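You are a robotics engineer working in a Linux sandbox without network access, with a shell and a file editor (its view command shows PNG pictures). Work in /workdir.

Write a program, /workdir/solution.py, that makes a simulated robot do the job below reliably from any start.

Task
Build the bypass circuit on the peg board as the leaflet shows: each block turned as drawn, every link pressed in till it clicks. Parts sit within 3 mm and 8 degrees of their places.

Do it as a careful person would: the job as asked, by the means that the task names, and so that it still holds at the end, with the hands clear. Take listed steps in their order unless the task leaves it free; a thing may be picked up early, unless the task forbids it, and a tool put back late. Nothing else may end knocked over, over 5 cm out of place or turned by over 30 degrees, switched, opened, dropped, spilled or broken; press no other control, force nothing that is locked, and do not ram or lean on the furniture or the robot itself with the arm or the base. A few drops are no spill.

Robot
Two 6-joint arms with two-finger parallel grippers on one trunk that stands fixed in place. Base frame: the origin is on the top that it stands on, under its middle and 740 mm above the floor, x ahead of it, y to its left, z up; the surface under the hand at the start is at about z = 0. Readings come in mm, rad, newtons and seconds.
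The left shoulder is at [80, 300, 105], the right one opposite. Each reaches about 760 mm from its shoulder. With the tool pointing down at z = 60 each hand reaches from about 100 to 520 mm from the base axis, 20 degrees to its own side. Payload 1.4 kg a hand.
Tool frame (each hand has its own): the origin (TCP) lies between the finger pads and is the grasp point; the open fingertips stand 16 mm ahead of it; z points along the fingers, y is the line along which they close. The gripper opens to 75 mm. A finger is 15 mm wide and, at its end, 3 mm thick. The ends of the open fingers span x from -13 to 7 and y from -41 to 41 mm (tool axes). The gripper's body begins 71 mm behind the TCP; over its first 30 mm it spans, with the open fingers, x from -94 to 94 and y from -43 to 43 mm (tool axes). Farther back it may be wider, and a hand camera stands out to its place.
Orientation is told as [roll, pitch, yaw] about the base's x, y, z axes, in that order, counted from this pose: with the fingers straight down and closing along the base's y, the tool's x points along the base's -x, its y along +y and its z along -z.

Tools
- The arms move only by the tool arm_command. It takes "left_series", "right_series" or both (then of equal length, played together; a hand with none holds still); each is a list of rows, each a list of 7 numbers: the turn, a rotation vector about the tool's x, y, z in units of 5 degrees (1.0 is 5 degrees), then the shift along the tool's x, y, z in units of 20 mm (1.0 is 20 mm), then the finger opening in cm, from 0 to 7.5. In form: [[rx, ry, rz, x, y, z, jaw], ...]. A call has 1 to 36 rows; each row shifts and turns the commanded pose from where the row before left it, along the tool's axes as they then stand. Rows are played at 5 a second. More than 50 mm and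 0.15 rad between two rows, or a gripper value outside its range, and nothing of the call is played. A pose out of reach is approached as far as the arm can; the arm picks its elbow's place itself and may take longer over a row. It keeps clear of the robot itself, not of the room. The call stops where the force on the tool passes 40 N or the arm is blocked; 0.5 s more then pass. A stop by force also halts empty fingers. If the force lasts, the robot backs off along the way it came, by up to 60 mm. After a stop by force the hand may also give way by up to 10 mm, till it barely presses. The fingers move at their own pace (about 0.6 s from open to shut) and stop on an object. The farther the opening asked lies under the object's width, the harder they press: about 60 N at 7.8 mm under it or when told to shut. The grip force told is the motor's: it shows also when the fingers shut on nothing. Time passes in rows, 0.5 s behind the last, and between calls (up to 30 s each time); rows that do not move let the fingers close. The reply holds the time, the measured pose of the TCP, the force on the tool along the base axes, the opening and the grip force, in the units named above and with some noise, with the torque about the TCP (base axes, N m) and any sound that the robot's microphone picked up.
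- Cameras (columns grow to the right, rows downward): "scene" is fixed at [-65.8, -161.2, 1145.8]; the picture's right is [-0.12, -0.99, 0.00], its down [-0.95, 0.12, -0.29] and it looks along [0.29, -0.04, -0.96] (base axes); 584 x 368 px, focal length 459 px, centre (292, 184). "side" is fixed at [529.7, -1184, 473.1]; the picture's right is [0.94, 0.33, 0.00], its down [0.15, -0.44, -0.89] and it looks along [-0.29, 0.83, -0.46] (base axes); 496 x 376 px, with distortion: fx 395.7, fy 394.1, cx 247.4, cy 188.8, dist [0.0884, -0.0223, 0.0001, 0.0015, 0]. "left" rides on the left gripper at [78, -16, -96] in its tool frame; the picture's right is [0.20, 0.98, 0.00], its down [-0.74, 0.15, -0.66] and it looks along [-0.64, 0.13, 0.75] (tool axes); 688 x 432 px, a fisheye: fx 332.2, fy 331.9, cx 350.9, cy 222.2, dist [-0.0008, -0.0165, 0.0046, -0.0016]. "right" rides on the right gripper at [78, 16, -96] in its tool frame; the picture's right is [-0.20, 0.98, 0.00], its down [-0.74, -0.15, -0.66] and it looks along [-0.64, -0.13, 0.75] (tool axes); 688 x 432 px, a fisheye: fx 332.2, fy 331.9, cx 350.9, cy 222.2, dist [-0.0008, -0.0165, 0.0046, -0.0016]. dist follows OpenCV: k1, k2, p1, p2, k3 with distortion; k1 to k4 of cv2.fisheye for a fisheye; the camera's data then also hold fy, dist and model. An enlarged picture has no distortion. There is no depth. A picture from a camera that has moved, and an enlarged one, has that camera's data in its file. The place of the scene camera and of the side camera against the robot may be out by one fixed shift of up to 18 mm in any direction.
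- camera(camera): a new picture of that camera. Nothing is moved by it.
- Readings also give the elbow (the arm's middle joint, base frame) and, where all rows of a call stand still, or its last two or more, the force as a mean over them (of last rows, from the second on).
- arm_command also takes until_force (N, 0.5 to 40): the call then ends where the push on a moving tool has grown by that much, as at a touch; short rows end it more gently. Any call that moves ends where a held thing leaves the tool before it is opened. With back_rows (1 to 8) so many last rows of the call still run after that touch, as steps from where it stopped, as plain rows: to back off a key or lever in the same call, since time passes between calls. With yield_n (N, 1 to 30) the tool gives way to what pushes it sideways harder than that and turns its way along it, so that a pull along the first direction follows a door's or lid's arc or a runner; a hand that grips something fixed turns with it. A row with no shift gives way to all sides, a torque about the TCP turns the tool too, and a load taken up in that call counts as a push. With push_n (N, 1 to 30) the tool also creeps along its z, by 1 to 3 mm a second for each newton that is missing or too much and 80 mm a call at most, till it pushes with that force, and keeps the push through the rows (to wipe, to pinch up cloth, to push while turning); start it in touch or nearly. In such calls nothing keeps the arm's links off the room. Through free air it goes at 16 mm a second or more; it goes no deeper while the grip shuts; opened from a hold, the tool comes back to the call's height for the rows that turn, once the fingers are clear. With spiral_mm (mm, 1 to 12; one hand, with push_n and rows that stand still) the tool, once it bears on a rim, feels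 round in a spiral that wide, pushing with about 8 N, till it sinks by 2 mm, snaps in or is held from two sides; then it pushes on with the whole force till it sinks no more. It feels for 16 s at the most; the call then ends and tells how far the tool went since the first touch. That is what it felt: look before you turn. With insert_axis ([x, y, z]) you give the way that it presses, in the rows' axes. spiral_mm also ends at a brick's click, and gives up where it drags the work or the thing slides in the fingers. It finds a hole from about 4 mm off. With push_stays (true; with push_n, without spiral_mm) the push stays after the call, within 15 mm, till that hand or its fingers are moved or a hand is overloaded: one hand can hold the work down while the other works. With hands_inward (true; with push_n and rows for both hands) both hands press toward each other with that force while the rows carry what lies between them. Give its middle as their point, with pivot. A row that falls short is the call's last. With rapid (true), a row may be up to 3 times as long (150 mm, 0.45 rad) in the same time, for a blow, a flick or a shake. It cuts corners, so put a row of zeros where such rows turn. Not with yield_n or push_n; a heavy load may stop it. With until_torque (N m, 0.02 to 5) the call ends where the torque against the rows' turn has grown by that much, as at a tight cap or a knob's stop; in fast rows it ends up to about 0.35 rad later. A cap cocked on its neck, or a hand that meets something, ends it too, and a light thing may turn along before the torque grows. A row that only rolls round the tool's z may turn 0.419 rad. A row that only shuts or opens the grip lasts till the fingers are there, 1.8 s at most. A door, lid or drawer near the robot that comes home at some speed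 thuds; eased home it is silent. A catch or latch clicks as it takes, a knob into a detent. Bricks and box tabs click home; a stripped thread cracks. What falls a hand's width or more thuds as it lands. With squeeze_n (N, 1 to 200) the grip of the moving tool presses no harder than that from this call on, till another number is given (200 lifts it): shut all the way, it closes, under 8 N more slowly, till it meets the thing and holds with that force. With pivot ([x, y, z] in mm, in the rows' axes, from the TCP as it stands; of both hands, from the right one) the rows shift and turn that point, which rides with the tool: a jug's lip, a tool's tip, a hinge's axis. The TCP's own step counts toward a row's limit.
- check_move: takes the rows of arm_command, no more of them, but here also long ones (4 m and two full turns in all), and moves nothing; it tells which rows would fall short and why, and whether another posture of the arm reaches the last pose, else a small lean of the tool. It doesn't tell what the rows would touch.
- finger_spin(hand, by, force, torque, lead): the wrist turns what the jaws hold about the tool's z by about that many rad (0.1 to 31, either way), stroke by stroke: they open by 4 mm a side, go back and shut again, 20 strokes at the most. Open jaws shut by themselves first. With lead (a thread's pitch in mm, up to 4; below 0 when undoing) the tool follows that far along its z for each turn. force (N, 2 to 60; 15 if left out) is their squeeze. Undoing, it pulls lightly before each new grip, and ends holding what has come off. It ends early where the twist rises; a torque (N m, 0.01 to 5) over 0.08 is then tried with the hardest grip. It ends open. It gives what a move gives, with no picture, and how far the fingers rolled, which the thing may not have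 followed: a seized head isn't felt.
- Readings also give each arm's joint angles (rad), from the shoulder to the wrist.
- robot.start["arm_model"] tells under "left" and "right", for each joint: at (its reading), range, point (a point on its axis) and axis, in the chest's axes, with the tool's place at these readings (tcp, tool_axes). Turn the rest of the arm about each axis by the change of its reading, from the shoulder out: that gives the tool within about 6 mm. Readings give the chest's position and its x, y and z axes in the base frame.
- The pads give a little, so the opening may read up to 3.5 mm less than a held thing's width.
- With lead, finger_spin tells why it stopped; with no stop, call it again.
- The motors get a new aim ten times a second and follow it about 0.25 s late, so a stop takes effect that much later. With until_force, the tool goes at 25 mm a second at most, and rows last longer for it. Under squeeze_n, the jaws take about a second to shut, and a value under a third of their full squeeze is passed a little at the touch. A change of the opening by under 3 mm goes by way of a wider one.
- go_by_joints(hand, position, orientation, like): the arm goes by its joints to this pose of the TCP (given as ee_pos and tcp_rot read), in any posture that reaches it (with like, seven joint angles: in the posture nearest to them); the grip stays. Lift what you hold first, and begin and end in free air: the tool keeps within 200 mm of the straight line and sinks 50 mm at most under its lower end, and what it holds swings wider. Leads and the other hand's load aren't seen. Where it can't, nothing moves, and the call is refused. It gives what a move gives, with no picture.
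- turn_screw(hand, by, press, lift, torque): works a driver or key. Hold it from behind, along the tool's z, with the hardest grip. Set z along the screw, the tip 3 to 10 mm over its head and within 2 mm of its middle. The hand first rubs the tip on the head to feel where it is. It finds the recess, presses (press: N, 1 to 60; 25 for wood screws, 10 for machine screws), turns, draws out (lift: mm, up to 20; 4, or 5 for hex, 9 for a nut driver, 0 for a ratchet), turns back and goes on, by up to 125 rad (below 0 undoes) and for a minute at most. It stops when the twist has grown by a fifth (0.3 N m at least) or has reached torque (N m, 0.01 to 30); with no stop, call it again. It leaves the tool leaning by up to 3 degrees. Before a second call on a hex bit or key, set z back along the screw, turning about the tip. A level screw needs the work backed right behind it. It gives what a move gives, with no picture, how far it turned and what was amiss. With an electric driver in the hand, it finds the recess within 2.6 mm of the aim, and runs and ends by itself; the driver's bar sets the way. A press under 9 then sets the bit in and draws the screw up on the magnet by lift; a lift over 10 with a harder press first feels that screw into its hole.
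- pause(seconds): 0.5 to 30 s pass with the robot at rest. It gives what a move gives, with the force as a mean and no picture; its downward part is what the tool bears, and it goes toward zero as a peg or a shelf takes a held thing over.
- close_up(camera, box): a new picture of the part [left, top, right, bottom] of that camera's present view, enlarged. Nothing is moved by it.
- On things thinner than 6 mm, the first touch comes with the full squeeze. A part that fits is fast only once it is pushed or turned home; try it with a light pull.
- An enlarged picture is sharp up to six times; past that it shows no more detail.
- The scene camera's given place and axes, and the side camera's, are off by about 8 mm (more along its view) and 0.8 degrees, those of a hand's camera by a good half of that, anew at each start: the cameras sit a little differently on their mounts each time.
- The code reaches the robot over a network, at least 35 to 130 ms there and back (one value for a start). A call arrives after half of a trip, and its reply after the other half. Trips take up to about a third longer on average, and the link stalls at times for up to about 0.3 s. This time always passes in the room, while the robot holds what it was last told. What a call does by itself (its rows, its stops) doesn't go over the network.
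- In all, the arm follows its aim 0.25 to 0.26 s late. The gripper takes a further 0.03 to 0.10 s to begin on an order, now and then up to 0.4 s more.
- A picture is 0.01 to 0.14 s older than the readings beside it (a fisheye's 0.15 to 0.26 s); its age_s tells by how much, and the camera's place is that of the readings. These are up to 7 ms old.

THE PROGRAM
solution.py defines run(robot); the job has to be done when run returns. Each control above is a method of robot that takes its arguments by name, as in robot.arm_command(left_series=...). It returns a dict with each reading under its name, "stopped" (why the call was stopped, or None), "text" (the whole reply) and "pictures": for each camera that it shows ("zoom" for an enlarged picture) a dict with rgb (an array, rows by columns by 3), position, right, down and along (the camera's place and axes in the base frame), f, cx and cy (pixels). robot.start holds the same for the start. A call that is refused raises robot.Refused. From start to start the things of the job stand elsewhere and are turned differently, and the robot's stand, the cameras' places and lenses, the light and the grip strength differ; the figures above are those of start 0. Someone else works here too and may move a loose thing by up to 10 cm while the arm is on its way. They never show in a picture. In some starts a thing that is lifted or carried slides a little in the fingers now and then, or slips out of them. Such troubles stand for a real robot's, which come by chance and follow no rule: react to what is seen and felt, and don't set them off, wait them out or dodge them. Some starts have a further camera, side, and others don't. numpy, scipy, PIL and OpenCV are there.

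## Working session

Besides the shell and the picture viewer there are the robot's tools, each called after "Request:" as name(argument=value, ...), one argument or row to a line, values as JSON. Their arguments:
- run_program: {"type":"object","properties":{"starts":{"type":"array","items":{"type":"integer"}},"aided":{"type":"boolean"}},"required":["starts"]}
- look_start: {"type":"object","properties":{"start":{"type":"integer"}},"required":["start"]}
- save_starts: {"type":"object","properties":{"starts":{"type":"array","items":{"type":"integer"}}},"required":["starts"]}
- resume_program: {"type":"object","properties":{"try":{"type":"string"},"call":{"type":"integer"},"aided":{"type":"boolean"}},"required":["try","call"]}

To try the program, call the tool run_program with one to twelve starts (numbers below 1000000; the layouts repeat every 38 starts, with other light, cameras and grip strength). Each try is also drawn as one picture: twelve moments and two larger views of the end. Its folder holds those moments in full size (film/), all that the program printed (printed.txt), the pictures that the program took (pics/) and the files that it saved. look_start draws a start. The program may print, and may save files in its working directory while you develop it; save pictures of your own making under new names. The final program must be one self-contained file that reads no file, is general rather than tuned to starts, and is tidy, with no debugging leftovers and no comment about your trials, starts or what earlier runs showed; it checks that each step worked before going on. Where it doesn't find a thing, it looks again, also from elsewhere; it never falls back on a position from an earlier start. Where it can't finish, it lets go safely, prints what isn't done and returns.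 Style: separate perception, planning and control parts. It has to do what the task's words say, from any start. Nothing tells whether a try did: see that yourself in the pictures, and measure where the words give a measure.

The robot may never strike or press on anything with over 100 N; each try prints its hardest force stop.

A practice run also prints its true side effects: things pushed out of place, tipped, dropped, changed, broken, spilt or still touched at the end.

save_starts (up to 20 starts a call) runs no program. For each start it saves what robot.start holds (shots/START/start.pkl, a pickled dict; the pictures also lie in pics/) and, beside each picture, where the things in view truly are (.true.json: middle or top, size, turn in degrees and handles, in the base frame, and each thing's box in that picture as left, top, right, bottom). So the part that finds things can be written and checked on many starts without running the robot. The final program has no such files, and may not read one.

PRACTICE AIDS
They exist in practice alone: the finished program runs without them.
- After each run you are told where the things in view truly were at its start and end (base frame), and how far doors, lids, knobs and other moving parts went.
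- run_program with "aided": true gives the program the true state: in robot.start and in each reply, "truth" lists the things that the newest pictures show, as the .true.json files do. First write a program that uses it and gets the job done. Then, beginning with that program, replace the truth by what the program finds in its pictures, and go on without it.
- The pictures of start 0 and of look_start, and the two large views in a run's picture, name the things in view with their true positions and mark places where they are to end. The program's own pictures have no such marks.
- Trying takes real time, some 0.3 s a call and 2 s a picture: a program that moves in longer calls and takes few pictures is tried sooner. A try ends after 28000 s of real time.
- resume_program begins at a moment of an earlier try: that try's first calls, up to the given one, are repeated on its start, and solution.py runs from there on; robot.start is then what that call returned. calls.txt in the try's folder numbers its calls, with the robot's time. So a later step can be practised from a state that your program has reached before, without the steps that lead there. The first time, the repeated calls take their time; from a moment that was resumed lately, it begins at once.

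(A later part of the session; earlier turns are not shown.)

```bash
cd /workdir && cat src/00_head.py src/10_shapes.py src/12_parts.py
```

```text
"""Build the bypass circuit on the peg board.

Lengths are in mm and angles in rad.  Poses are 4 x 4 matrices.
"""
import collections
import functools
import itertools
import math
from dataclasses import dataclass, replace

import cv2
import numpy as np
from scipy.spatial import ConvexHull
from scipy.spatial.transform import Rotation


# ======================================================================
# Geometry
# ======================================================================

DEG = np.pi / 180


def turn(vector):
    return Rotation.from_rotvec(vector).as_matrix()


def turn_vector(matrix):
    return Rotation.from_matrix(matrix).as_rotvec()


def rot_x(angle):
    c, s = np.cos(angle), np.sin(angle)
    return np.array([[1, 0, 0], [0, c, -s], [0, s, c]])


def rot_y(angle):
    c, s = np.cos(angle), np.sin(angle)
    return np.array([[c, 0, s], [0, 1, 0], [-s, 0, c]])


def rot_z(angle):
    c, s = np.cos(angle), np.sin(angle)
    return np.array([[c, -s, 0], [s, c, 0], [0, 0, 1]])


def pose(rotation=np.eye(3), position=(0, 0, 0)):
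    result = np.eye(4)
    result[:3, :3] = rotation
    result[:3, 3] = position
    return result


def shift(x, y, z):
    return pose(position=(x, y, z))


def flat_pose(x, y, yaw, z=0.0):
    return pose(rot_z(yaw), (x, y, z))


def lifted(frame, height):
    return shift(0, 0, height) @ frame


def inverse(frame):
    return pose(frame[:3, :3].T, -frame[:3, :3].T @ frame[:3, 3])


def apply(frame, points):
    return np.asarray(points) @ frame[:3, :3].T + frame[:3, 3]


def twist_pose(twist):
    """The pose of a twist: a rotation vector followed by a shift."""
    return pose(turn(twist[:3]), twist[3:])


def pose_twist(frame):
    return np.concatenate([turn_vector(frame[:3, :3]), frame[:3, 3]])


def pose_gap(a, b):
    """The distance and the angle between two poses."""
    twist = pose_twist(inverse(a) @ b)
    return np.linalg.norm(twist[3:]), np.linalg.norm(twist[:3])


def adjoint(frame):
    """The matrix that takes a twist from this frame into the one that it stands in."""
    rotation = frame[:3, :3]
    return np.block([[rotation, np.zeros((3, 3))], [np.cross(frame[:3, 3], rotation.T).T, rotation]])


def turn_onto(a, b):
    """The least turn that takes one unit vector onto another."""
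    return turn(unit(np.cross(a, b)) * np.arccos(np.clip(a @ b, -1, 1)))


def yaw_of(frame):
    return np.arctan2(frame[1, 0], frame[0, 0])


def wrap(angle, period=2 * np.pi):
    return (angle + period / 2) % period - period / 2


def unit(vectors):
    return vectors / (np.linalg.norm(vectors, axis=-1, keepdims=True) + 1e-12)


def spread(tilt, yaw, sideways, height):
    """Standard deviations of a twist, from degrees and mm."""
    return np.array([tilt * DEG, tilt * DEG, yaw * DEG, sideways, sideways, height])


# ======================================================================
# Shapes
# ======================================================================

class Solid:
    """A convex body: its bounding planes and points along its edges."""

    def __init__(self, corners, spacing=1.5, creases=True):
        self.corners = corners = np.asarray(corners, float)
        hull = ConvexHull(corners)
        self.planes = np.unique(hull.equations.round(5), axis=0)
        self.centre = (corners.min(0) + corners.max(0)) / 2
        self.radius = np.linalg.norm(corners - self.centre, axis=1).max()
        rows = []
        for face, others in enumerate(hull.neighbors):
            for k, other in enumerate(others):
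                normals = hull.equations[[face, other], :3]
                if other < face or normals[0] @ normals[1] > 0.9999:
                    continue
                a, b = corners[np.delete(hull.simplices[face], k)]
                count = max(1, int(np.linalg.norm(b - a) / spacing))
                for s in (np.arange(count) + 0.5) / count:
                    rows.append([a + s * (b - a), unit(b - a), *normals])
        self.points, self.tangents, self.normal_a, self.normal_b = np.transpose(rows, (1, 0, 2))
        self.hull_points = np.vstack([corners, self.points])
        self.sharp = creases & (np.sum(self.normal_a * self.normal_b, 1) < 0.8)

    def outline(self, eye):
        """Which edge points show from the eye: the silhouette and the sharp creases."""
        sight = eye - self.points
        a = np.sum(sight * self.normal_a, 1) > 0
        b = np.sum(sight * self.normal_b, 1) > 0
        return (a != b) | (a & b & self.sharp)

    def hides(self, points, eye, margin=0.0):
        """Which points this body, grown by the margin, hides from the eye."""
        start = points @ self.planes[:, :3].T + self.planes[:, 3] - margin
        end = self.planes[:, :3] @ eye + self.planes[:, 3] - margin
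        crossing = start / (start - end + 1e-12)
        enter = np.where(start > 0, np.where(end > 0, 2.0, crossing), 0.0).max(1)
        leave = np.where((start <= 0) & (end > 0), crossing, 1.0).min(1)
        return enter < leave


def box(low, high, **options):
    return Solid(list(itertools.product(*zip(low, high))), **options)


def standing_box(size, **options):
    return box(np.multiply(size, (-0.5, -0.5, 0)), np.multiply(size, (0.5, 0.5, 1)), **options)


def coarse_box(low, high):
    return box(low, high, spacing=18.0)


def rounded_box(length, width, bottom, top, corner, fillet, **options):
    """A box with rounded upright edges and filleted top and bottom edges."""
    points = []
    for lift in np.radians([0, 45, 90]):
        inset, rise = fillet * (1 - np.cos(lift)), fillet * (1 - np.sin(lift))
        for angle, sx, sy in itertools.product(np.radians([0, 22.5, 45, 67.5, 90]), (-1, 1), (-1, 1)):
            x = sx * (length / 2 - corner + (corner - inset) * np.cos(angle))
            y = sy * (width / 2 - corner + (corner - inset) * np.sin(angle))
            points += [(x, y, bottom + rise), (x, y, top - rise)]
    return Solid(np.unique(np.round(points, 6), axis=0), **options)


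@dataclass(eq=False)
class Body:
    """A solid at a pose, with a margin round it."""
    solid: Solid
    pose: np.ndarray
    margin: float = 0.0


def hidden(points, eye, bodies):
    """Which points the bodies hide from the eye."""
    result = np.zeros(len(points), bool)
    rays = unit(points - eye)
    for body in bodies:
        offset = apply(body.pose, body.solid.centre) - eye
        near = ~result & (offset @ offset - (rays @ offset) ** 2 < (body.solid.radius + 2 * abs(body.margin)) ** 2)
        if near.any():
            into = inverse(body.pose)
            result[near] = body.solid.hides(apply(into, points[near]), apply(into, eye), body.margin)
    return result


class Shape:
    """A rigid thing as a camera sees it: convex bodies and, on top, a printed pattern."""

    def __init__(self, solids, marks=None, covers=None, one_sided=True):
        self.solids = solids
        self.marks = marks
        self.one_sided = one_sided
        self.covers = solids if covers is None else covers

    def outline(self, eye):
        """Visible edge points, their tangents and their polarity (1: brighter to the left)."""
        points, tangents, signs = [], [], []
        for solid in self.solids:
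            shown = solid.outline(eye)
            for other in self.solids:
                if other is not solid and shown.any():
                    shown[shown] = ~other.hides(solid.points[shown], eye, -0.05)
            points.append(solid.points[shown])
            tangents.append(solid.tangents[shown])
            signs.append(np.zeros(shown.sum()))
        if self.marks is not None and (not self.one_sided or unit(eye - self.marks[0].mean(0))[2] > 0.15):
            points.append(self.marks[0])
            tangents.append(self.marks[1])
            signs.append(np.ones(len(self.marks[0])))
        return np.concatenate(points), np.concatenate(tangents), np.concatenate(signs)


# ======================================================================
# The kit, the leaflet's plan and the gripper
# ======================================================================

BLOCK_WIDTH, BLOCK_HEIGHT, PORT = 40.0, 18.0, 13.0
LINK_WIDTH, LINK_HEIGHT, PIN_LENGTH, PIN_RADIUS = 12.0, 18.0, 7.0, 2.5
BOARD_SIZE = np.array([204.0, 244.0, 12.0])
RACK_SIZE = np.array([216.0, 168.0, 12.0])
LEAFLET_WIDTH, LEAFLET_LENGTH, LEAFLET_LEAN = 424.0, 304.0, 0.5
PEG_WIDTH, PEG_HEIGHT, PEG_CHAMFER = 18.0, 7.0, 1.6
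PRINT_SCALE = 10


def block_print(ports, discs=(), strips=(), width=3.6):
    """The bright print on a block's top, as a picture with x to the right and y down."""
    def pixels(points):
        return np.round((np.array(points, float) + BLOCK_WIDTH / 2) * PRINT_SCALE - 0.5).astype(np.int32)

    image = np.zeros((int(BLOCK_WIDTH * PRINT_SCALE),) * 2, np.uint8)
    for a, b, *own_width in strips:
        a, b = np.array(a, float), np.array(b, float)
        across = unit(b - a)[::-1] * [1, -1] * (own_width[0] if own_width else width) / 2
        cv2.fillConvexPoly(image, pixels([a - across, a + across, b + across, b - across]), 255)
    rings = [(port, 5.15, 255) for port in ports] + [(port, 3.35, 0) for port in ports]
    for centre, radius, value in [(*disc, 255) for disc in discs] + rings:
        cv2.circle(image, tuple(map(int, pixels(centre))), round(radius * PRINT_SCALE), value, -1)
    return image


def print_outline(image):
    """Points and tangents round the print, with the bright side to their left."""
    points, tangents = [], []
    for contour in cv2.findContours(image, cv2.RETR_LIST, cv2.CHAIN_APPROX_NONE)[0]:
        line = (contour[::-1, 0] + 0.5) / PRINT_SCALE - BLOCK_WIDTH / 2
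        points.append(line[::PRINT_SCALE])
        tangents.append(unit(np.roll(line, -5, 0) - np.roll(line, 5, 0))[::PRINT_SCALE])
    return (np.insert(np.concatenate(points), 2, BLOCK_HEIGHT, 1), np.insert(np.concatenate(tangents), 2, 0, 1))


@dataclass(eq=False)
class Kind:
    """A kind of part.  Its frame stands on the table under the upright part's middle."""
    name: str
    shape: Shape
    colour: tuple             # against the table, as logarithms: red over green, blue over green, brightness
    size: np.ndarray
    period: float             # the turn about z after which it looks the same
    is_link: bool

    def __post_init__(self):
        self.bounds = standing_box(self.size, spacing=6.0)

    @property
    def centre(self):
        """The middle of its body."""
        return np.array([0, 0, (self.size[2] + self.is_link * PIN_LENGTH) / 2])


def block_kind(name, colour, period, image):
    body = rounded_box(BLOCK_WIDTH, BLOCK_WIDTH, 0, BLOCK_HEIGHT, 0.6, 0.5, creases=False)
    size = np.array([BLOCK_WIDTH, BLOCK_WIDTH, BLOCK_HEIGHT])
    return Kind(name, Shape([body], print_outline(image), [standing_box(size)]), colour, size, period, False)


def link_kind(name, colour, pitch):
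    span = pitch - 2 * PORT
    size = np.array([span + LINK_WIDTH, LINK_WIDTH, LINK_HEIGHT])
    body = rounded_box(size[0], LINK_WIDTH, PIN_LENGTH, LINK_HEIGHT, 3.5, 1.1, spacing=1.0)
    pin = [(radius * np.cos(angle), radius * np.sin(angle), z) for angle in np.arange(10) * np.pi / 5
           for radius, z in ((1.1, 0), (PIN_RADIUS, 1.6), (PIN_RADIUS, PIN_LENGTH))]
    pins = [Solid(np.add(pin, (x, 0, 0)), spacing=1.0, creases=False) for x in (-span / 2, span / 2)]
    cover = box([-size[0] / 2, -LINK_WIDTH / 2, PIN_LENGTH], [size[0] / 2, LINK_WIDTH / 2, size[2]])
    return Kind(name, Shape([body, *pins], covers=[cover]), colour, size, np.pi, True)


EAST, NORTH, WEST, SOUTH, MIDDLE = (PORT, 0), (0, PORT), (-PORT, 0), (0, -PORT), (0, 0)
WELL_PRINT = block_print([EAST], [((-7.2, 0), 9.2)], [(MIDDLE, EAST)])
COIL_STRIPS = [(WEST, (-3.9, 0)), ((-5, 0), (-5, 15.4)), ((-5, 14.3), (0, 14.3)), ((0, 15.4), (0, -15.4)),
               ((0, -14.3), (5, -14.3)), ((5, -15.4), (5, 0)), ((3.9, 0), EAST)]

INLET = block_kind("inlet block", (-0.47, 0.65, -0.6), 2 * np.pi, WELL_PRINT)
OUTLET = block_kind("outlet block", (0.38, 0.72, -0.48), 2 * np.pi, WELL_PRINT)
TEE = block_kind("tee block", (0.24, -1.25, -0.42), 2 * np.pi,
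                 block_print([EAST, NORTH, SOUTH], strips=[(MIDDLE, EAST), (NORTH, SOUTH)]))
ELBOW = block_kind("elbow block", (0.68, -0.78, -0.52), 2 * np.pi,
                   block_print([EAST, NORTH], strips=[(MIDDLE, EAST), (MIDDLE, NORTH)]))
COIL = block_kind("coil block", (-0.72, -0.45, -0.73), np.pi, block_print([EAST, WEST], strips=COIL_STRIPS, width=2.2))
SENSOR = block_kind("sensor block", (0.04, 0.07, -1.18), np.pi,
                    block_print([EAST, WEST], strips=[(WEST, EAST), ((0, -14.4), (0, 14.4), 10.4)]))
WHITE_LINK = link_kind("short link", (0.055, 0.03, 0.2), 60)
RED_LINK = link_kind("long link", (1.3, 0.05, -0.9), 72)
KINDS = [INLET, OUTLET, TEE, ELBOW, COIL, SENSOR, WHITE_LINK, RED_LINK]


@dataclass(eq=False)
class Slot:
    """Where the leaflet puts a part.  The board's x points away from the robot, its y to the left."""
    step: int
    kind: Kind
    x: float
    y: float
    degrees: float

    @property
    def pose(self):
        height = BOARD_SIZE[2] + self.kind.is_link * (BLOCK_HEIGHT - PIN_LENGTH)
        return flat_pose(self.x, self.y, self.degrees * DEG, height)

    def __str__(self):
        return f"{self.kind.name} at ({self.x}, {self.y}) on the board"


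SLOTS = [
    Slot(2, INLET, 0, 90, -90), Slot(2, TEE, 0, 30, 90), Slot(2, OUTLET, 0, -30, -90), Slot(2, TEE, 0, -90, 90),
    Slot(3, ELBOW, 72, 30, 180), Slot(3, COIL, 72, -30, 90), Slot(3, ELBOW, 72, -90, 90),
    Slot(3, ELBOW, -72, 30, -90), Slot(3, SENSOR, -72, -30, 90), Slot(3, ELBOW, -72, -90, 0),
    *[Slot(4, RED_LINK, x, y, 0) for x in (36, -36) for y in (30, -90)],
    *[Slot(4, WHITE_LINK, x, y, 90) for x, y in ((0, 60), (0, -60), (72, 0), (72, -60), (-72, 0), (-72, -60))],
]

PLATE = Shape([rounded_box(BOARD_SIZE[0], BOARD_SIZE[1], 0, BOARD_SIZE[2], 2.0, 1.5, spacing=3.0, creases=False)],
              covers=[standing_box(BOARD_SIZE, spacing=6.0)])
PEG = Shape([Solid([(sx * half, sy * half, z) for sx in (-1, 1) for sy in (-1, 1) for half, z in (
    (PEG_WIDTH / 2, 0), (PEG_WIDTH / 2, PEG_HEIGHT - PEG_CHAMFER), (PEG_WIDTH / 2 - PEG_CHAMFER, PEG_HEIGHT))])])
RACK = Shape([standing_box(RACK_SIZE, spacing=3.0)])
TAB = standing_box((26, 24, 6))
LEAFLET_TOP = LEAFLET_LENGTH * np.array([np.sin(LEAFLET_LEAN), 0, np.cos(LEAFLET_LEAN)])
LEAFLET = Shape([Solid([(x + depth, y, z) for x, _, z in (np.zeros(3), LEAFLET_TOP) for depth in (0, 1)
                        for y in (-LEAFLET_WIDTH / 2, LEAFLET_WIDTH / 2)], spacing=6.0, creases=False)])
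LEAFLET_STAND = Solid([(x, y, z) for x, _, z in (np.zeros(3), LEAFLET_TOP, (LEAFLET_TOP[0] + 30, 0, 0))
                       for y in (-LEAFLET_WIDTH / 2, LEAFLET_WIDTH / 2)], spacing=20.0)
MAST = [Body(solid, np.eye(4), 3.0) for solid in (
    Solid([(55 * np.cos(a), 55 * np.sin(a), z) for a in np.arange(12) * np.pi / 6 for z in (0, 45)], spacing=18.0),
    coarse_box((-38, -38, 0), (38, 38, 100)),
    Solid([(x + dx, dy, z) for x, z in ((0, 90), (-210, 580)) for dx in (-24, 24) for dy in (-22, 22)], spacing=18.0))]
ARM_PLATES = [Body(coarse_box((-38, -102, 0), (38, 102, 4)), shift(60, 300 * side, 0)) for side in (-1, 1)]

# A finger in the tool's frame, with y counted outward from half the opening.
FINGER_SECTIONS = [  # z, least x, most x, least y, most y
    (16, -7, 6, -0.2, 2.8), (-11, -30, 6.2, 0.9, 7.6), (-46, -66, 6.2, 2.2, 22.5), (-62, -66, 6.2, 2.2, 26)]
FINGER_EDGES = np.array([
    [(5.73, -0.24, 15.61), (6.0, 2.69, 16.37)], [(6.0, 2.69, 16.37), (6.05, 7.58, -11.0)],
    [(6.05, 7.58, -11.0), (6.21, 22.12, -46.15)], [(-50.33, 2.15, -34.0), (-6.88, -0.32, 14.52)]])
FINGER_PIECES = {side: [Solid([(x, side * y, z) for z, *limits in pair for x in limits[:2] for y in limits[2:]])
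                        for pair in zip(FINGER_SECTIONS, FINGER_SECTIONS[1:])] for side in (-1, 1)}
PALM = box((-96, -66, -101), (8, 66, -52))
FINGERTIP, PAD_MIDDLE = 16.0, -1.0


def finger_silhouette(opening):
    """The outline that the open fingers show to their camera."""
    points, tangents = [], []
    for side, (a, b) in itertools.product((-1, 1), FINGER_EDGES):
        for share in np.linspace(0.1, 0.9, 2 + int(np.linalg.norm(b - a) / 2)):
            points.append((a + share * (b - a) + [0, opening / 2, 0]) * [1, side, 1])
            tangents.append(unit(b - a) * [side, 1, side])
    return Shape([], (np.array(points), np.array(tangents)), one_sided=False)


def gripper_blockers(tool, opening, margin=1.0):
    """The gripper as it hides things from a camera."""
    return [Body(PALM, tool, margin)] + [Body(piece, tool @ shift(0, side * opening / 2, 0), margin)
                                         for side, pieces in FINGER_PIECES.items() for piece in pieces]
```

```bash
cd /workdir && cat src/20_vision.py src/22_detect.py
```

```text
# ======================================================================
# Perception: pictures and the fitting of shapes to their edges
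# ======================================================================

class Picture:
    """A camera picture with its lens model."""

    def __init__(self, data):
        self.rgb = data["rgb"]
        self.height, self.width = self.rgb.shape[:2]
        self.focal = np.array([data["f"], data.get("fy", data["f"])])
        self.centre = np.array([data["cx"], data["cy"]]) - 0.5
        self.fisheye = data["dist"] if data.get("model") == "fisheye" else None
        u, _, vt = np.linalg.svd(np.stack([data["right"], data["down"], data["along"]], 1))
        self.told = pose(u @ vt, data["position"])
        self.smooth = cv2.GaussianBlur(self.rgb.astype(np.float32), (0, 0), 0.7)
        self.edge_maps = functools.cache(self._edge_maps)

    def project(self, points):
        """Pixels of points given in the camera's frame."""
        if self.fisheye is None:
            return points[..., :2] / np.maximum(points[..., 2:], 1e-3) * self.focal + self.centre
        radius = np.linalg.norm(points[..., :2], axis=-1, keepdims=True) + 1e-9
        angle = np.minimum(np.arctan2(radius, points[..., 2:]), 1.5)
        bent = angle * np.polyval([*self.fisheye[::-1], 1.0], angle * angle)
        return points[..., :2] * bent / radius * self.focal + self.centre

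    def contains(self, pixels, border=3):
        inside = np.all((pixels > border) & (pixels < [self.width - 1 - border, self.height - 1 - border]), -1)
        if self.fisheye is not None:
            inside &= np.linalg.norm((pixels - self.centre) / self.focal, axis=-1) < 1.0
        return inside

    def sample(self, pixels):
        grid = pixels.astype(np.float32)
        return cv2.remap(self.smooth, grid[..., 0], grid[..., 1], cv2.INTER_LINEAR, borderMode=cv2.BORDER_REPLICATE)

    def edge_offsets(self, pixels, normals, signs, reach, keep=4):
        """The strongest edges across each pixel: offsets along the normal, and strengths."""
        steps = np.arange(-reach - 2, reach + 3)
        line = pixels[:, None] + steps[:, None] * normals[:, None]
        along = normals[:, None, ::-1] * [1, -1]
        profile = sum(self.sample(line + s * along) for s in (-1.5, 0, 1.5)) / 3
        slope = (profile[:, 2:] - profile[:, :-2]) / 2
        bright = slope.mean(-1)
        tint = np.linalg.norm(slope - bright[..., None], axis=-1)
        strength = np.where(signs[:, None] == 0, np.hypot(bright, 1.5 * tint), np.maximum(bright * signs[:, None], 0))
        left, middle, right = strength[:, :-2], strength[:, 1:-1], strength[:, 2:]
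        peaks = np.where((middle > left) & (middle >= right), middle, 0)
        offsets = steps[2:-2] + 0.5 * (left - right) / np.minimum(left - 2 * middle + right, -1e-6)
        best = np.argsort(-peaks, 1)[:, :keep]
        return np.take_along_axis(offsets, best, 1), np.take_along_axis(peaks, best, 1)

    def _edge_maps(self, blur):
        """Edge evidence for eight directions of the normal, spread over `blur` pixels."""
        gx, gy = (cv2.Sobel(self.smooth, cv2.CV_32F, *order, scale=1 / 8) for order in ((1, 0), (0, 1)))
        xx, xy, yy = (cv2.transform(a * b, np.ones((1, 3))) for a, b in ((gx, gx), (gx, gy), (gy, gy)))
        slopes = [np.sqrt(np.abs(math.cos(a) ** 2 * xx + math.sin(2 * a) * xy + math.sin(a) ** 2 * yy))
                  for a in np.arange(8) * np.pi / 8]
        maps = []
        for index, across in enumerate(slopes):
            evidence = np.clip(cv2.GaussianBlur(across - 1.5 * slopes[index - 4], (0, 0), 1.0) / 5, 0, 1)
            evidence = cv2.dilate(evidence, np.ones((2 * int(blur / 2) + 1,) * 2, np.uint8))
            maps.append(cv2.GaussianBlur(evidence, (0, 0), blur / 2))
        return np.array(maps)


@dataclass
class Fit:
    pose: np.ndarray          # of the fitted group, in the frame of the view
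    information: np.ndarray   # 6 x 6, on a twist in the group's own frame
    support: float            # share of the visible outline that lies on an edge
    firmness: float           # the same share for the edges of the worst supported direction
    count: int                # number of visible outline points
    score: float              # outline points on an edge less those off one, less the strain on the prior

    @property
    def covariance(self):
        return np.linalg.inv(self.information + np.diag(spread(30, 30, 100, 100) ** -2))


def visible_outline(members, blockers, group, camera):
    """Outline of the members (shape, pose in the group) in the group's frame.

    The blocking bodies stand in the same frame as the group and the camera.
    """
    eye = apply(inverse(group), camera[:3, 3])
    found = []
    for index, (shape, frame) in enumerate(members):
        points, tangents, signs = shape.outline(apply(inverse(frame), eye))
        found.append((apply(frame, points), tangents @ frame[:3, :3].T, signs, np.full(len(signs), index)))
    points, tangents, signs, owners = map(np.concatenate, zip(*found))
    shown = ~hidden(apply(group, points), camera[:3, 3], blockers)
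    for index, (shape, frame) in enumerate(members):
        others = shown & (owners != index)
        shown[others] = ~hidden(points[others], eye, [Body(solid, frame, -0.05) for solid in shape.covers])
    return points[shown], tangents[shown], signs[shown]


def image_normals(picture, seen, points, tangents):
    """Pixels of outline points and the unit normals to the left of their tangents."""
    pixels = picture.project(apply(seen, points))
    along = unit(picture.project(apply(seen, points + 0.05 * tangents)) - pixels)
    return pixels, along[..., ::-1] * [1, -1]


def fit_pose(members, view, guess, deviation, blockers=(), reaches=(3.0, 1.5, 0.8), start=None):
    """Fit a rigid group of shapes to the edges in a view (picture, camera pose).

    The guess with its deviation (of a twist in the group's frame) is the prior.
    Edges are sought within each of the reaches (mm) in turn.
    """
    picture, camera = view
    prior = np.diag(1 / np.square(deviation))
    group = guess if start is None else start
    for reach in reaches:
        points, tangents, signs = visible_outline(members, blockers, group, camera)
        seen = inverse(camera) @ group
        pixels, normals = image_normals(picture, seen, points, tangents)
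        inside = picture.contains(pixels)
        if inside.sum() < 8:
            return Fit(guess, np.zeros((6, 6)), 0.0, 0.0, 0, 0.0)
        points, pixels, normals, signs = points[inside], pixels[inside], normals[inside], signs[inside]
        motion = np.stack([np.sum((picture.project(apply(seen, points + 0.01 * axis)) - pixels) * normals, 1) / 0.01
                           for axis in np.eye(3)], 1)
        rows, scales = np.hstack([np.cross(points, motion), motion]), np.linalg.norm(motion, axis=1)
        window = np.maximum(reach * scales, 2.0)
        offsets, strengths = picture.edge_offsets(pixels, normals, signs, int(np.ceil(window.max())))
        strengths = np.where(np.abs(offsets) <= window[:, None], strengths, 0)
        trust = np.clip((strengths - 1.2) / 5, 0, 1) * np.sqrt(strengths / (strengths.max(1, keepdims=True) + 1e-6))
        noise = np.hypot(0.45, 0.1 * scales)
        away = pose_twist(inverse(guess) @ group)
        step = np.zeros(6)
        for narrowing in (0.6, 0.45, 0.33, 0.25, 0.2, 0.2):
            width = np.hypot(noise, narrowing * reach * scales)
            errors = offsets - (rows @ step)[:, None]
            weights = trust * np.exp(-0.5 * (errors / width[:, None]) ** 2)
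            chosen = np.arange(len(rows)), weights.argmax(1)
            weight = weights[chosen] / (6 * width ** 2)
            information = rows.T @ (rows * weight[:, None])
            step = np.linalg.solve(information + prior, rows.T @ (weight * offsets[chosen]) - prior @ away)
        group = group @ twist_pose(step)
    closeness = (np.exp(-(errors / (2 * width[:, None])) ** 4) * np.clip(strengths - 1.2, 0, 1)).max(1)
    strain = (away + step) @ prior @ (away + step)
    firmness = np.linalg.eigvals(np.linalg.solve(normals.T @ normals + np.eye(2), normals.T * closeness @ normals))
    return Fit(group, information, closeness.mean(), firmness.real.min(), len(rows),
               np.sum(2 * closeness - 1) - 1.5 * strain)


def search_poses(members, view, guess, twists, blur, blockers=(), best=4, most=250):
    """The best distinct poses among the guess moved by each of the twists."""
    picture, camera = view
    points, tangents, _ = visible_outline(members, blockers, guess, camera)
    seen = inverse(camera) @ guess
    inside = np.flatnonzero(picture.contains(picture.project(apply(seen, points))))
    if len(inside) < 10:
        return [guess]
    picked = inside[np.linspace(0, len(inside) - 1, min(most, len(inside))).astype(int)]
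    points, tangents = points[picked], tangents[picked]
    maps = picture.edge_maps(blur)
    scores, probes = [], []
    for chunk in np.array_split(twists, len(twists) // 1000 + 1):
        turns = turn(chunk[:, :3]).transpose(0, 2, 1)
        pixels, normals = image_normals(picture, seen, points @ turns + chunk[:, None, 3:], tangents @ turns)
        bins = np.round(np.arctan2(normals[..., 1], normals[..., 0]) * 8 / np.pi).astype(int) % 8
        cells = np.clip(np.round(pixels), 0, [picture.width - 1, picture.height - 1]).astype(int)
        scores.append(np.where(picture.contains(pixels), maps[bins, cells[..., 1], cells[..., 0]], 0.15).mean(1))
        probes.append(pixels[:, ::max(1, len(points) // 8)])
    scores, probes = np.concatenate(scores), np.concatenate(probes)
    found = []
    for _ in range(best):
        top = scores.argmax()
        found.append(guess @ twist_pose(twists[top]))
        scores[np.linalg.norm(probes - probes[top], axis=-1).max(1) < 2 * blur] = -1
    return found


def twist_grid(*axes):
    """All twists on a grid; each axis is 0 or (half range, step)."""
    values = [[0.0] if not axis else np.arange(-int(axis[0] / axis[1]), int(axis[0] / axis[1]) + 1) * axis[1]
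              for axis in axes]
    return np.stack(np.meshgrid(*values, indexing="ij"), -1).reshape(-1, 6)


def find_pose(members, view, guess, deviation, twists, blur=4, blockers=(), best=2, reaches=(3.0, 1.5, 0.8)):
    """Search among the twists of a guess, fit the most promising ones, and keep the best fit."""
    return max((fit_pose(members, view, guess, deviation, blockers, reaches, start)
                for start in search_poses(members, view, guess, twists, blur, blockers, best)),
               key=lambda fit: fit.score)


# ======================================================================
# Perception: finding loose parts
# ======================================================================

class TopView:
    """A picture laid flat on a level plane, with rows along x and columns along y."""
    CELL = 2.0

    def __init__(self, view, low, high, height, blockers):
        picture, camera = view
        x, y = np.meshgrid(*(np.arange(a, b, self.CELL) for a, b in zip(low, high)), indexing="ij")
        self.points = np.dstack([x, y, np.full_like(x, height)])
        pixels = [picture.project(apply(inverse(camera), self.points + (dx, dy, 0)))
                  for dx in (-0.5, 0.5) for dy in (-0.5, 0.5)]
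        rgb = np.mean([picture.sample(grid) for grid in pixels], 0)
        self.shown = picture.contains(pixels[0])
        self.shown[self.shown] = ~hidden(self.points[self.shown], camera[:3, 3], blockers)
        rgb[~self.shown] = self.usual = np.median(rgb[self.shown], 0) if self.shown.any() else np.ones(3)
        self.rgb = rgb

    def share_shown(self, point, radius=40.0):
        near = np.linalg.norm(self.points[..., :2] - point[:2], axis=-1) < radius
        return self.shown[near].sum() * self.CELL ** 2 / (np.pi * radius ** 2)

    def tints(self, background):
        """Colours against a background, in the terms of Kind.colour."""
        logs = np.log((self.rgb + 2) / (background + 2))
        return np.dstack([logs[..., 0] - logs[..., 1], logs[..., 2] - logs[..., 1], logs.mean(-1)])

    def local_tints(self):
        return self.tints(cv2.medianBlur(self.rgb.round().astype(np.uint8), 45).astype(np.float32))

    def likeness(self, kind):
        """About 1 where the colour is the kind's, and 0 on the background."""
        weights = np.array([1.0, 1.0, 0.35])
        colour, tints = kind.colour * weights, self.local_tints * weights
        share = tints @ colour / (colour @ colour)
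        stray = np.linalg.norm(tints - share[..., None] * colour, axis=-1) / (0.12 + 0.2 * np.linalg.norm(colour))
        return (np.clip(1.5 * share - 0.4, 0, 1.3) * np.exp(-stray ** 2) * self.shown).astype(np.float32)

    def patches(self, kind, most):
        """Patches of the kind's colour and size that stand out on both sides and at an end: their middles and yaws."""
        likeness = self.likeness(kind)
        x, y = np.mgrid[-22:23, -22:23] * self.CELL
        yaws = np.arange(0, 180 if kind.is_link else 90, 10) * DEG
        responses = []
        for yaw in yaws:
            along, across = x * np.cos(yaw) + y * np.sin(yaw), y * np.cos(yaw) - x * np.sin(yaw)
            gap = np.maximum(np.abs(along) - kind.size[0] / 2, np.abs(across) - kind.size[1] / 2)
            rim, end = (gap > 3) & (gap < 10), np.abs(across) < kind.size[1] / 2
            zones = [gap < -1] + [rim & ~end & (across * side > 0) for side in (-1, 1)]
            zones += [rim & end & (along * side > 0) for side in (-1, 1)]
            inside, left, right, front, back = (cv2.filter2D(likeness, -1, zone / zone.sum()) for zone in zones)
            responses.append(inside - np.maximum(np.maximum(left, right), np.minimum(front, back)))
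        response, found = np.max(responses, 0), []
        while len(found) < most and response.max() > 0.2:
            cell = np.unravel_index(response.argmax(), response.shape)
            found.append((self.points[cell], yaws[np.argmax([layer[cell] for layer in responses])]))
            response[np.linalg.norm(self.points - self.points[cell], axis=-1) < 0.45 * kind.size[:2].sum()] = 0
        return found


@dataclass(eq=False)
class Part:
    kind: Kind
    pose: np.ndarray
    doubt: float = 0.0        # how far off its place may be
    score: float = 0.0        # of the fit that found it
    failures: int = 0

    @property
    def centre(self):
        return apply(self.pose, self.kind.centre)

    @property
    def body(self):
        return Body(self.kind.bounds, self.pose, self.doubt)

    def overlaps(self, other):
        core = self.kind.centre + np.outer(np.linspace(-0.4, 0.4, 9), (self.kind.size[0], 0, 0))
        inside = apply(inverse(other.pose) @ self.pose, core) - other.kind.centre
        return bool(np.any(np.all(np.abs(inside) < other.kind.size / 2 + (0, 2, 0), 1)))


def floor_heights(point, reach, supports):
    """The heights of the surfaces on which something near this point could rest."""
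    x, y = np.mgrid[-1:1:7j, -1:1:7j].reshape(2, -1) * reach
    probes = np.stack([point[0] + x, point[1] + y, np.zeros_like(x)], 1)
    heights = np.zeros(len(probes))
    for body in supports:
        top = round(apply(body.pose, body.solid.corners)[:, 2].max())
        heights = np.maximum(heights, top * hidden(probes, np.array([*point[:2], 1e4]), [body]))
    return np.unique(heights)


def attitudes(kind, tipped):
    """The ways a part can rest, as turns of the upright part."""
    if kind.is_link:
        return [rot_x(quarter * np.pi / 2) for quarter in ((1, 2, 3) if tipped else (0,))]
    quarters = [rot_z(angle) for angle in np.arange(0, kind.period - 0.1, np.pi / 2)]
    if not tipped:
        return quarters
    return [rot_x(np.pi)] + [rot_z(facing * np.pi / 2) @ rot_x(np.pi / 2) @ spin
                             for facing in range(4) for spin in quarters]


def identify(view, kind, point, yaw, tipped, supports, blockers):
    """The best fit of a kind to a patch of its colour, over its attitudes and the heights it could rest at."""
    eye = view[1][:3, 3]
    floors = floor_heights(point, kind.size[0] / 2, supports)
    rests = [(floor, spread(1.5, 10, 10, 1.8)) for floor in floors]
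    rests += [((low + high) / 2 - 3, spread(10, 10, 10, 4)) for low, high in zip(floors, floors[1:])]
    twists = twist_grid(0, 0, (10 * DEG, 5 * DEG), (8, 2), (8, 2), 0)
    fits = []
    for rotation, (floor, deviation) in itertools.product(attitudes(kind, tipped), rests):
        resting = pose(rotation, -rotation @ kind.centre)
        height = floor - apply(resting, kind.bounds.corners)[:, 2].min()
        middle = eye + (point - eye) * (eye[2] - height - 0.3 * kind.size[2]) / (eye[2] - point[2])
        fit = find_pose([(kind.shape, resting)], view, flat_pose(*middle[:2], yaw, height), deviation, twists,
                        blockers=blockers, best=1)
        fit.pose = fit.pose @ resting
        fits.append(fit)
    return max(fits, key=lambda fit: fit.score)


def find_parts(view, top, wanted, supports, blockers):
    """The parts in a top view; `wanted` tells how many of each kind there may be."""
    candidates = []
    for kind, count in wanted.items():
        for point, yaw in top.patches(kind, count + 15):
            fit = identify(view, kind, point, yaw, False, supports, blockers)
            if fit.support > 0.4 if kind.is_link else fit.support < 0.7:
                tipped = identify(view, kind, point, yaw, True, supports, blockers)
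                if tipped.score > fit.score and (kind.is_link or tipped.support > 0.8):
                    fit = tipped
            if fit.support > 0.6 and fit.firmness > 0.35 and fit.score > 55:
                candidates.append(Part(kind, fit.pose, score=fit.score))
    found = []
    for part in sorted(candidates, key=lambda part: -part.score):
        if not any(part.overlaps(other) or other.overlaps(part) for other in found):
            found.append(part)
    return found
```

```bash
cd /workdir && cat src/30_arm.py src/35_layout.py src/40_room.py
```

```text
# ======================================================================
# The arms' kinematics and calibration
# ======================================================================

SIDES = {"left": 1, "right": -1}
DOWN = np.diag([-1.0, 1.0, -1.0])
SHOULDER_OFFSET, UPPER_ARM, FOREARM, WRIST_LINK = 20.0, 264.0, (245.0, 60.0), 74.0
LIMBS, ELBOW_KINK = np.array([UPPER_ARM, math.hypot(*FOREARM)]), math.atan2(FOREARM[1], FOREARM[0])
TCP_FROM_WRIST = np.array([-44.0, 0.0, -166.3])
BACKLASH = np.array([0.11, 0.06, 0.02, 0.04, 0.10, 0.08]) * DEG


def arm_base(side):
    return np.array([60.0, 300.0 * side, 105.0])


def joint_limits(side):
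    """Of the turn, shoulder, elbow, wrist pitch, wrist swing and roll."""
    turn_range = (-3.0, 2.55) if side > 0 else (-2.55, 3.0)
    return np.array([turn_range, (-1.53, 2.05), (0.5, 3.05), (-1.535, 1.535), (-1.535, 1.535), (-2.055, 2.055)]).T


def joint_frames(side, joints):
    """The frames behind each joint and, last, the tool's."""
    steps = [pose(rot_z(joints[0]), arm_base(side)),
             pose(rot_y(joints[1]), (SHOULDER_OFFSET, 0, 0)),
             pose(rot_y(joints[2] - np.pi / 2), (0, 0, UPPER_ARM)),
             pose(rot_y(joints[3] - np.pi / 2), (FOREARM[0], 0, FOREARM[1])),
             pose(rot_x(joints[4]), (0, 0, -WRIST_LINK)),
             pose(rot_z(joints[5])),
             pose(DOWN, TCP_FROM_WRIST)]
    return list(itertools.accumulate(steps, np.matmul))


def forward(side, joints):
    return joint_frames(side, joints)[-1]


def to_cylinder(joints):
    """The turn, the wrist's reach and height from the shoulder, and the hand's pitch, swing and roll."""
    slopes = np.array([joints[1], joints[1] + joints[2] - ELBOW_KINK])
    return np.array([joints[0], LIMBS @ np.sin(slopes), LIMBS @ np.cos(slopes), joints[1:4].sum() - np.pi, *joints[4:]])


def from_cylinder(heading, ahead, up, pitch, swing, roll):
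    """The joint angles for these coordinates, or None if the wrist is too far."""
    cosine = (ahead ** 2 + up ** 2 - LIMBS @ LIMBS) / (2 * LIMBS.prod())
    if abs(cosine) > 1:
        return None
    bend = math.acos(cosine)
    shoulder = math.atan2(ahead, up) - math.atan2(LIMBS[1] * math.sin(bend), LIMBS[0] + LIMBS[1] * cosine)
    elbow = bend + ELBOW_KINK
    return np.array([heading, shoulder, elbow, wrap(pitch + np.pi - shoulder - elbow), swing, roll])


def solve_joints(side, tool):
    """The joint angles for a pose of the tool, or None if it is too far."""
    hand = tool[:3, :3] @ DOWN
    wrist = tool[:3, 3] - hand @ TCP_FROM_WRIST - arm_base(side)
    heading = math.atan2(wrist[1], wrist[0])
    local = rot_z(-heading) @ hand
    pitch = math.atan2(local[0, 2], local[2, 2])
    return from_cylinder(heading, math.hypot(*wrist[:2]) - SHOULDER_OFFSET + WRIST_LINK * math.sin(pitch),
                         wrist[2] + WRIST_LINK * math.cos(pitch), pitch,
                         math.atan2(-local[1, 2], math.hypot(*local[1, :2])), math.atan2(*local[1, :2]))


def nominal_mount(side):
    """The hand camera's pose in the tool's frame, as designed."""
    along = unit(np.array([-0.643, 0.133 * side, 0.754]))
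    right = unit(np.cross([0, 0, -1], along))
    return pose(np.stack([right, np.cross(along, right), along], 1), (78.2, -16.2 * side, -96.4))


class Calibration:
    """A Kalman filter for the board's place, and each arm's joint errors and camera mount."""

    def __init__(self):
        self.state = np.zeros(27)
        arm = [1.0 * DEG, 1.0 * DEG, 1.5 * DEG, 2.0 * DEG, 2.0 * DEG, 2.0 * DEG, *spread(0.35, 0.35, 3.5, 3.5)]
        self.covariance = np.diag(np.square([30, 30, 3 * DEG, *arm, *arm]))

    def _arm(self, side, state):
        state = self.state if state is None else state
        return state[3:15] if side > 0 else state[15:]

    def board(self, state=None):
        return flat_pose(*(self.state if state is None else state)[:3])

    def offsets(self, side, state=None):
        return self._arm(side, state)[:6]

    def mount(self, side, state=None):
        return nominal_mount(side) @ twist_pose(self._arm(side, state)[6:])

    def camera(self, side, joints, state=None):
        return forward(side, joints + self.offsets(side, state)) @ self.mount(side, state)

    def _jacobian(self, function):
        value = function(self.state)
        return value, np.stack([(function(self.state + 1e-4 * axis) - value) / 1e-4 for axis in np.eye(27)], 1)

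    def _update(self, mismatch, noise):
        """Drive mismatch(state) toward zero, unless it is far beyond belief."""
        value, jacobian = self._jacobian(mismatch)
        weight = np.linalg.inv(jacobian @ self.covariance @ jacobian.T + noise)
        if value @ weight @ value > 50:
            return False
        gain = self.covariance @ jacobian.T @ weight
        self.state = self.state - gain @ value
        self.covariance = self.covariance - gain @ jacobian @ self.covariance
        return True

    def see_fingers(self, side, seen, covariance):
        """`seen` is the tool's pose in its own camera."""
        return self._update(lambda state: pose_twist(self.mount(side, state) @ seen), covariance)

    def see_board(self, side, joints, seen, covariance):
        def mismatch(state):
            return pose_twist(inverse(self.board(state)) @ self.camera(side, joints, state) @ seen)
        return self._update(mismatch, covariance + np.diag(spread(0.2, 0.2, 0.7, 0.6) ** 2))

    def doubt(self, side, joints, frame):
        """How far a frame may seem shifted to this camera: deviations of a twist in that frame."""
        seen = inverse(self.camera(side, joints)) @ frame
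        _, jacobian = self._jacobian(lambda state: pose_twist(inverse(frame) @ self.camera(side, joints, state) @ seen))
        return np.sqrt(np.diag(jacobian @ self.covariance @ jacobian.T))


# ======================================================================
# Perception: what stands where
# ======================================================================

WORKSPACE = np.array([-70.0, -900.0]), np.array([720.0, 740.0])


def levelled(frame):
    return flat_pose(frame[0, 3], frame[1, 3], yaw_of(frame))


def locate(members, view, guess, ranges, deviation):
    """Fit a large thing that stands on the table within the ranges of x, y and yaw round a guess."""
    coarse = twist_grid(0, 0, (ranges[2] * DEG, 3 * DEG), (ranges[0], 5), (ranges[1], 5), 0)
    fine = twist_grid(0, 0, (3 * DEG, 0.75 * DEG), (14, 2), (14, 2), 0)
    return max((find_pose(members, view, rough, deviation, fine, best=1, reaches=(5, 3, 2, 1.5))
                for rough in search_poses(members, view, guess, coarse, 8, best=4, most=120)),
               key=lambda fit: fit.score)


def find_clutter(view, blockers):
    """Prisms over whatever is bigger than a part, unlike the table, and at its far side."""
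    top = TopView(view, (560, WORKSPACE[0][1]), (760, WORKSPACE[1][1]), 0.0, blockers)
    table = TopView(view, (400, -700), (600, 600), 0.0, blockers).usual
    tints = top.tints(table)
    strange = ((np.abs(tints[..., :2]).max(-1) > 0.2) | (tints[..., 2] < -0.7)) & top.shown
    strange = cv2.morphologyEx(strange.astype(np.uint8), cv2.MORPH_OPEN, np.ones((2, 2)))
    bodies = []
    for contour in cv2.findContours(strange, cv2.RETR_EXTERNAL, cv2.CHAIN_APPROX_SIMPLE)[0]:
        if cv2.contourArea(contour) * top.CELL ** 2 > 2700:
            columns, rows = cv2.approxPolyDP(cv2.convexHull(contour), 1.5, True)[:, 0].T
            foot = top.points[rows, columns]
            bodies.append(Body(Solid(np.vstack([foot, foot + (0, 0, 55)]), spacing=20.0), np.eye(4), 5.0))
    return bodies


class Layout:
    """What is known of the table: the fixed things, the loose parts and the filled slots."""

    def __init__(self, calibration):
        self.calibration = calibration
        self.rack = self.leaflet = None
        self.clutter, self.loose, self.filled = [], [], []
        self.open_table = np.zeros((0, 2))

    @property
    def board(self):
        return self.calibration.board()

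    def missing(self):
        """How many parts of each kind are not yet on the board."""
        return collections.Counter(slot.kind for slot in SLOTS if slot not in self.filled)

    def board_members(self):
        pegs = [(PEG, shift(slot.x, slot.y, BOARD_SIZE[2]))
                for slot in SLOTS if not slot.kind.is_link and slot not in self.filled]
        return [(PLATE, np.eye(4)), *pegs, *((slot.kind.shape, slot.pose) for slot in self.filled)]

    def plates(self):
        tabs = [Body(TAB, self.board @ shift(0, side * (BOARD_SIZE[1] / 2 + 11), 0)) for side in (-1, 1)]
        rack = [] if self.rack is None else [Body(RACK.covers[0], self.rack)]
        return [Body(PLATE.covers[0], self.board), *tabs, *rack, *ARM_PLATES]

    def fittings(self):
        """The free pegs and the parts in place."""
        return [Body(shape.covers[0], self.board @ frame) for shape, frame in self.board_members()[1:]]

    def furniture(self):
        return MAST + self.clutter + ([] if self.leaflet is None else [Body(LEAFLET_STAND, self.leaflet, 8.0)])

    def fixed_bodies(self):
        return self.plates() + self.fittings() + self.furniture()

    def see_fixed_things(self, view, robot):
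        """Find the rack, the leaflet and the clutter in the scene camera's view."""
        rack = locate([(RACK, np.eye(4))], view, shift(330, -100, 0), (130, 620, 9), spread(0.1, 2, 10, 0.1))
        leaflet = locate([(LEAFLET, np.eye(4))], view, shift(540, 0, 0), (90, 520, 12), spread(0.7, 2, 10, 2))
        self.rack = levelled(rack.pose) if rack.support > 0.5 else None
        self.leaflet = levelled(leaflet.pose) if leaflet.support > 0.5 else None
        self.clutter = []
        self.clutter = find_clutter(view, robot + self.furniture())

    def see_rack(self, view, robot):
        """Bring the rack's place up to date from a hand's view."""
        if self.rack is not None:
            fit = fit_pose([(RACK, np.eye(4))], view, self.rack, spread(0.2, 1.0, 4, 1), robot, (6, 3, 1.5, 1))
            if fit.count > 60 and fit.support > 0.55:
                self.rack = levelled(fit.pose)

    def see_parts(self, view, robot, low, high, doubt):
        """Bring the loose parts in a region up to date; gives the top view and the parts seen."""
        supports = self.plates() + self.fittings()
        screens = robot + self.furniture() + self.fittings()
        top = TopView(view, low, high, 16.0, screens)
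        seen = []
        for fresh in find_parts(view, top, self.missing(), supports, screens + self.plates()):
            known = [part for part in self.loose if part.kind is fresh.kind and part not in seen
                     and np.linalg.norm(part.centre - fresh.centre) < 30]
            part = min(known, key=lambda part: np.linalg.norm(part.centre - fresh.centre), default=fresh)
            part.pose, part.doubt, part.score = fresh.pose, doubt, fresh.score
            seen.append(part)
        self.loose = seen + [part for part in self.loose if part not in seen and top.share_shown(part.centre) < 0.97]
        return top, seen


# ======================================================================
# Planning: room for the arms, and paths
# ======================================================================

ARM_PIECES = [  # the index of the joint frame that carries the piece, and the piece
    (0, coarse_box((-42, -45, -105), (62, 45, 45))),
    (1, coarse_box((-42, -48, -40), (42, 48, 306))),
    (2, coarse_box((-42, -45, -42), (80, 45, 92))),
    (2, coarse_box((60, -38, 26), (278, 38, 94))),
    (3, coarse_box((-45, -42, -108), (52, 42, 34))),
    (5, coarse_box((-34, -34, -70), (34, 34, 34))),
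    (6, coarse_box((-96, -44, -101), (9, 44, -62))),
]
CAMERA_PIECES = {side: box((64, -16 * side - 14, -114), (96, -16 * side + 14, -84), spacing=10.0) for side in (-1, 1)}
CAMERA_STALK = coarse_box((0, -24, -125), (80, 24, -98))
FINGER_BODIES = {side: [Solid(piece.corners, spacing=3.0 + 5 * index) for index, piece in enumerate(pieces)]
                 + [box((-95, min(side, 26 * side), -71), (7, max(side, 26 * side), -42), spacing=10.0)]
                 for side, pieces in FINGER_PIECES.items()}


def hand_bodies(side, tool, opening):
    bodies = [Body(piece, tool @ shift(0, finger * opening / 2, 0), margin)
              for finger, pieces in FINGER_BODIES.items() for piece, margin in zip(pieces, (0.0, 1.0, 3.0))]
    return bodies + [Body(CAMERA_PIECES[side], tool, 3.0), Body(CAMERA_STALK, tool, 3.0)]


def arm_bodies(side, joints, opening):
    """All of an arm, from its foot to its fingers."""
    frames = joint_frames(side, joints)
    return [Body(piece, frames[index], 4.0) for index, piece in ARM_PIECES] + hand_bodies(side, frames[-1], opening)


class Room:
    """What stands in an arm's way, above a floor."""

    def __init__(self, bodies, floor=-np.inf):
        self.bodies, self.floor = bodies, floor
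        self.centres = np.array([apply(body.pose, body.solid.centre) for body in bodies])
        self.reaches = np.array([body.solid.radius + body.margin for body in bodies])
        self.planes = [body.solid.planes @ inverse(body.pose) - [0, 0, 0, body.margin] for body in bodies]

    def clearance(self, movers, enough=10.0):
        """The least gap between the movers and the room, margins taken off, or `enough`."""
        def gap(points, planes):
            return (points @ planes[:, :3].T + planes[:, 3]).max(-1).min()

        least = enough
        for mover in movers:
            centre, reach = apply(mover.pose, mover.solid.centre), mover.solid.radius + mover.margin
            if centre[2] - reach - self.floor < least:
                least = min(least, apply(mover.pose, mover.solid.corners)[:, 2].min() - mover.margin - self.floor)
            for index in np.flatnonzero(np.linalg.norm(self.centres - centre, axis=1) - self.reaches - reach < least):
                if gap(centre, self.planes[index]) - reach < least:
                    body = self.bodies[index]
                    corners = apply(inverse(mover.pose) @ body.pose, body.solid.corners)
                    least = min(least, gap(corners, mover.solid.planes) - body.margin - mover.margin,
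                                gap(apply(mover.pose, mover.solid.hull_points), self.planes[index]) - mover.margin)
        return least


@dataclass
class Posture:
    """What decides an arm's outline, apart from its joint angles."""
    side: int
    offsets: np.ndarray
    opening: float = 75.0
    load: Body = None         # a held part, in the tool's frame

    def joints_for(self, tool, spare=0.06):
        """Joint angles that put the tool there and keep off the joints' ends, or None."""
        joints = solve_joints(self.side, tool)
        return joints if joints is not None and self.allows(joints, spare) else None

    def allows(self, joints, spare):
        low, high = joint_limits(self.side)
        if np.any(joints - self.offsets < low + spare) or np.any(joints - self.offsets > high - spare):
            return False
        _, ahead, _, pitch, _, _ = to_cylinder(joints)
        return SHOULDER_OFFSET + ahead - WRIST_LINK * math.sin(pitch) > 70 + 100 * spare

    def clearance(self, room, joints, enough=10.0):
        bodies = arm_bodies(self.side, joints, self.opening)
        foot, upper_arm, forearm, hand = bodies[0], bodies[1], bodies[2:4], bodies[4:]
        if self.load:
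            hand.append(Body(self.load.solid, forward(self.side, joints) @ self.load.pose))
        gap = room.clearance(forearm + hand, enough)
        return gap if gap < -2 else Room([foot, upper_arm]).clearance(hand, gap)


def line_path(posture, start, end, step):
    """Joint angles that take the tool straight from one pose to another, or None."""
    swing, way = turn_vector(start[:3, :3].T @ end[:3, :3]), end[:3, 3] - start[:3, 3]
    count = int(max(np.linalg.norm(way), 200 * np.linalg.norm(swing)) / step) + 1
    path = [posture.joints_for(pose(start[:3, :3] @ turn(swing * share), start[:3, 3] + way * share), -0.1)
            for share in np.arange(1, count + 1) / count]
    return None if any(joints is None for joints in path) else path


def sweep(start, end):
    """Joint angles between two postures, with the wrist kept level as it swings round the arm's foot."""
    a, b = to_cylinder(start), to_cylinder(end)
    heading, ahead, up, pitch, swing, roll = np.abs(b - a)
    length = math.hypot(heading * (max(a[1], b[1]) + 120) + 170 * swing, ahead + 240 * pitch, up) + 45 * roll
    count = int(max(length / 28, math.hypot(heading + roll, pitch, swing) / 0.11)) + 1
    return [from_cylinder(*(a + (b - a) * share)) for share in np.arange(1, count + 1) / count]


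def raised(joints, height, inward=0.0, upright=0.0):
    """A posture with the wrist higher, nearer by a share and the hand straighter by a share."""
    heading, ahead, up, pitch, swing, roll = to_cylinder(joints)
    up = min(up + height, 400.0)
    ahead = min(ahead + inward * (230 - ahead), math.sqrt(505 ** 2 - up ** 2))
    return from_cylinder(heading, ahead, up, pitch * (1 - upright), swing * (1 - upright), roll)


def find_path(posture, room, start, end, wanted=12.0):
    """A free way between two postures, as low as may be, or None."""
    ends = [(to_cylinder(joints), posture.clearance(room, joints, wanted)) for joints in (start, end)]

    def is_free(joints):
        need = min(wanted, *(gap - 1.5 + 0.12 * np.abs((to_cylinder(joints) - place) * [300, 1, 1, 200, 200, 60]).max()
                             for place, gap in ends))
        return posture.allows(joints, -0.1) and posture.clearance(room, joints, need) >= need

    random = np.random.default_rng(0)
    detours = [[]] + [[raised(joints, height, inward, inward) for joints in (start, end)]
                      for inward in (0.0, 0.4, 1.0) for height in (12, 25, 45, 80, 130)]
    detours += [[raised(joints, *random.random(3) * [180, 1, 1]) + random.normal(0, [0.25, 0, 0, 0, 0, 0.6])
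                 for joints in (start, end)] for _ in range(60)]
    for stops in detours:
        legs = [sweep(a, b) for a, b in zip([start] + stops, stops + [end])]
        path = [joints for leg in legs for joints in leg + leg[-1:]][:-1]
        if all(map(is_free, path[::5] + path)):
            return path
    return None


def viewpoints(posture, room, target, distances, clearance):
    """Postures (cost, joint angles) in which the hand's camera has the target in front of the fingers."""
    found = []
    for distance, tilt, heading in itertools.product(distances, (0, -18, 18, 34), np.arange(16) * np.pi / 8):
        axes = rot_z(heading) @ rot_y(-tilt * DEG) @ DOWN
        sight = axes @ unit(np.array([-0.45, 0.1 * posture.side, 0.89]))
        eye = target - distance * sight
        joints = posture.joints_for(pose(axes, eye - axes @ nominal_mount(posture.side)[:3, 3]), 0.12)
        if joints is not None and posture.clearance(room, joints, clearance) >= clearance \
                and not hidden((target - 40 * sight)[None], eye, room.bodies)[0]:
            found.append((distance / 60 + abs(tilt) / 25, joints))
    return found
```

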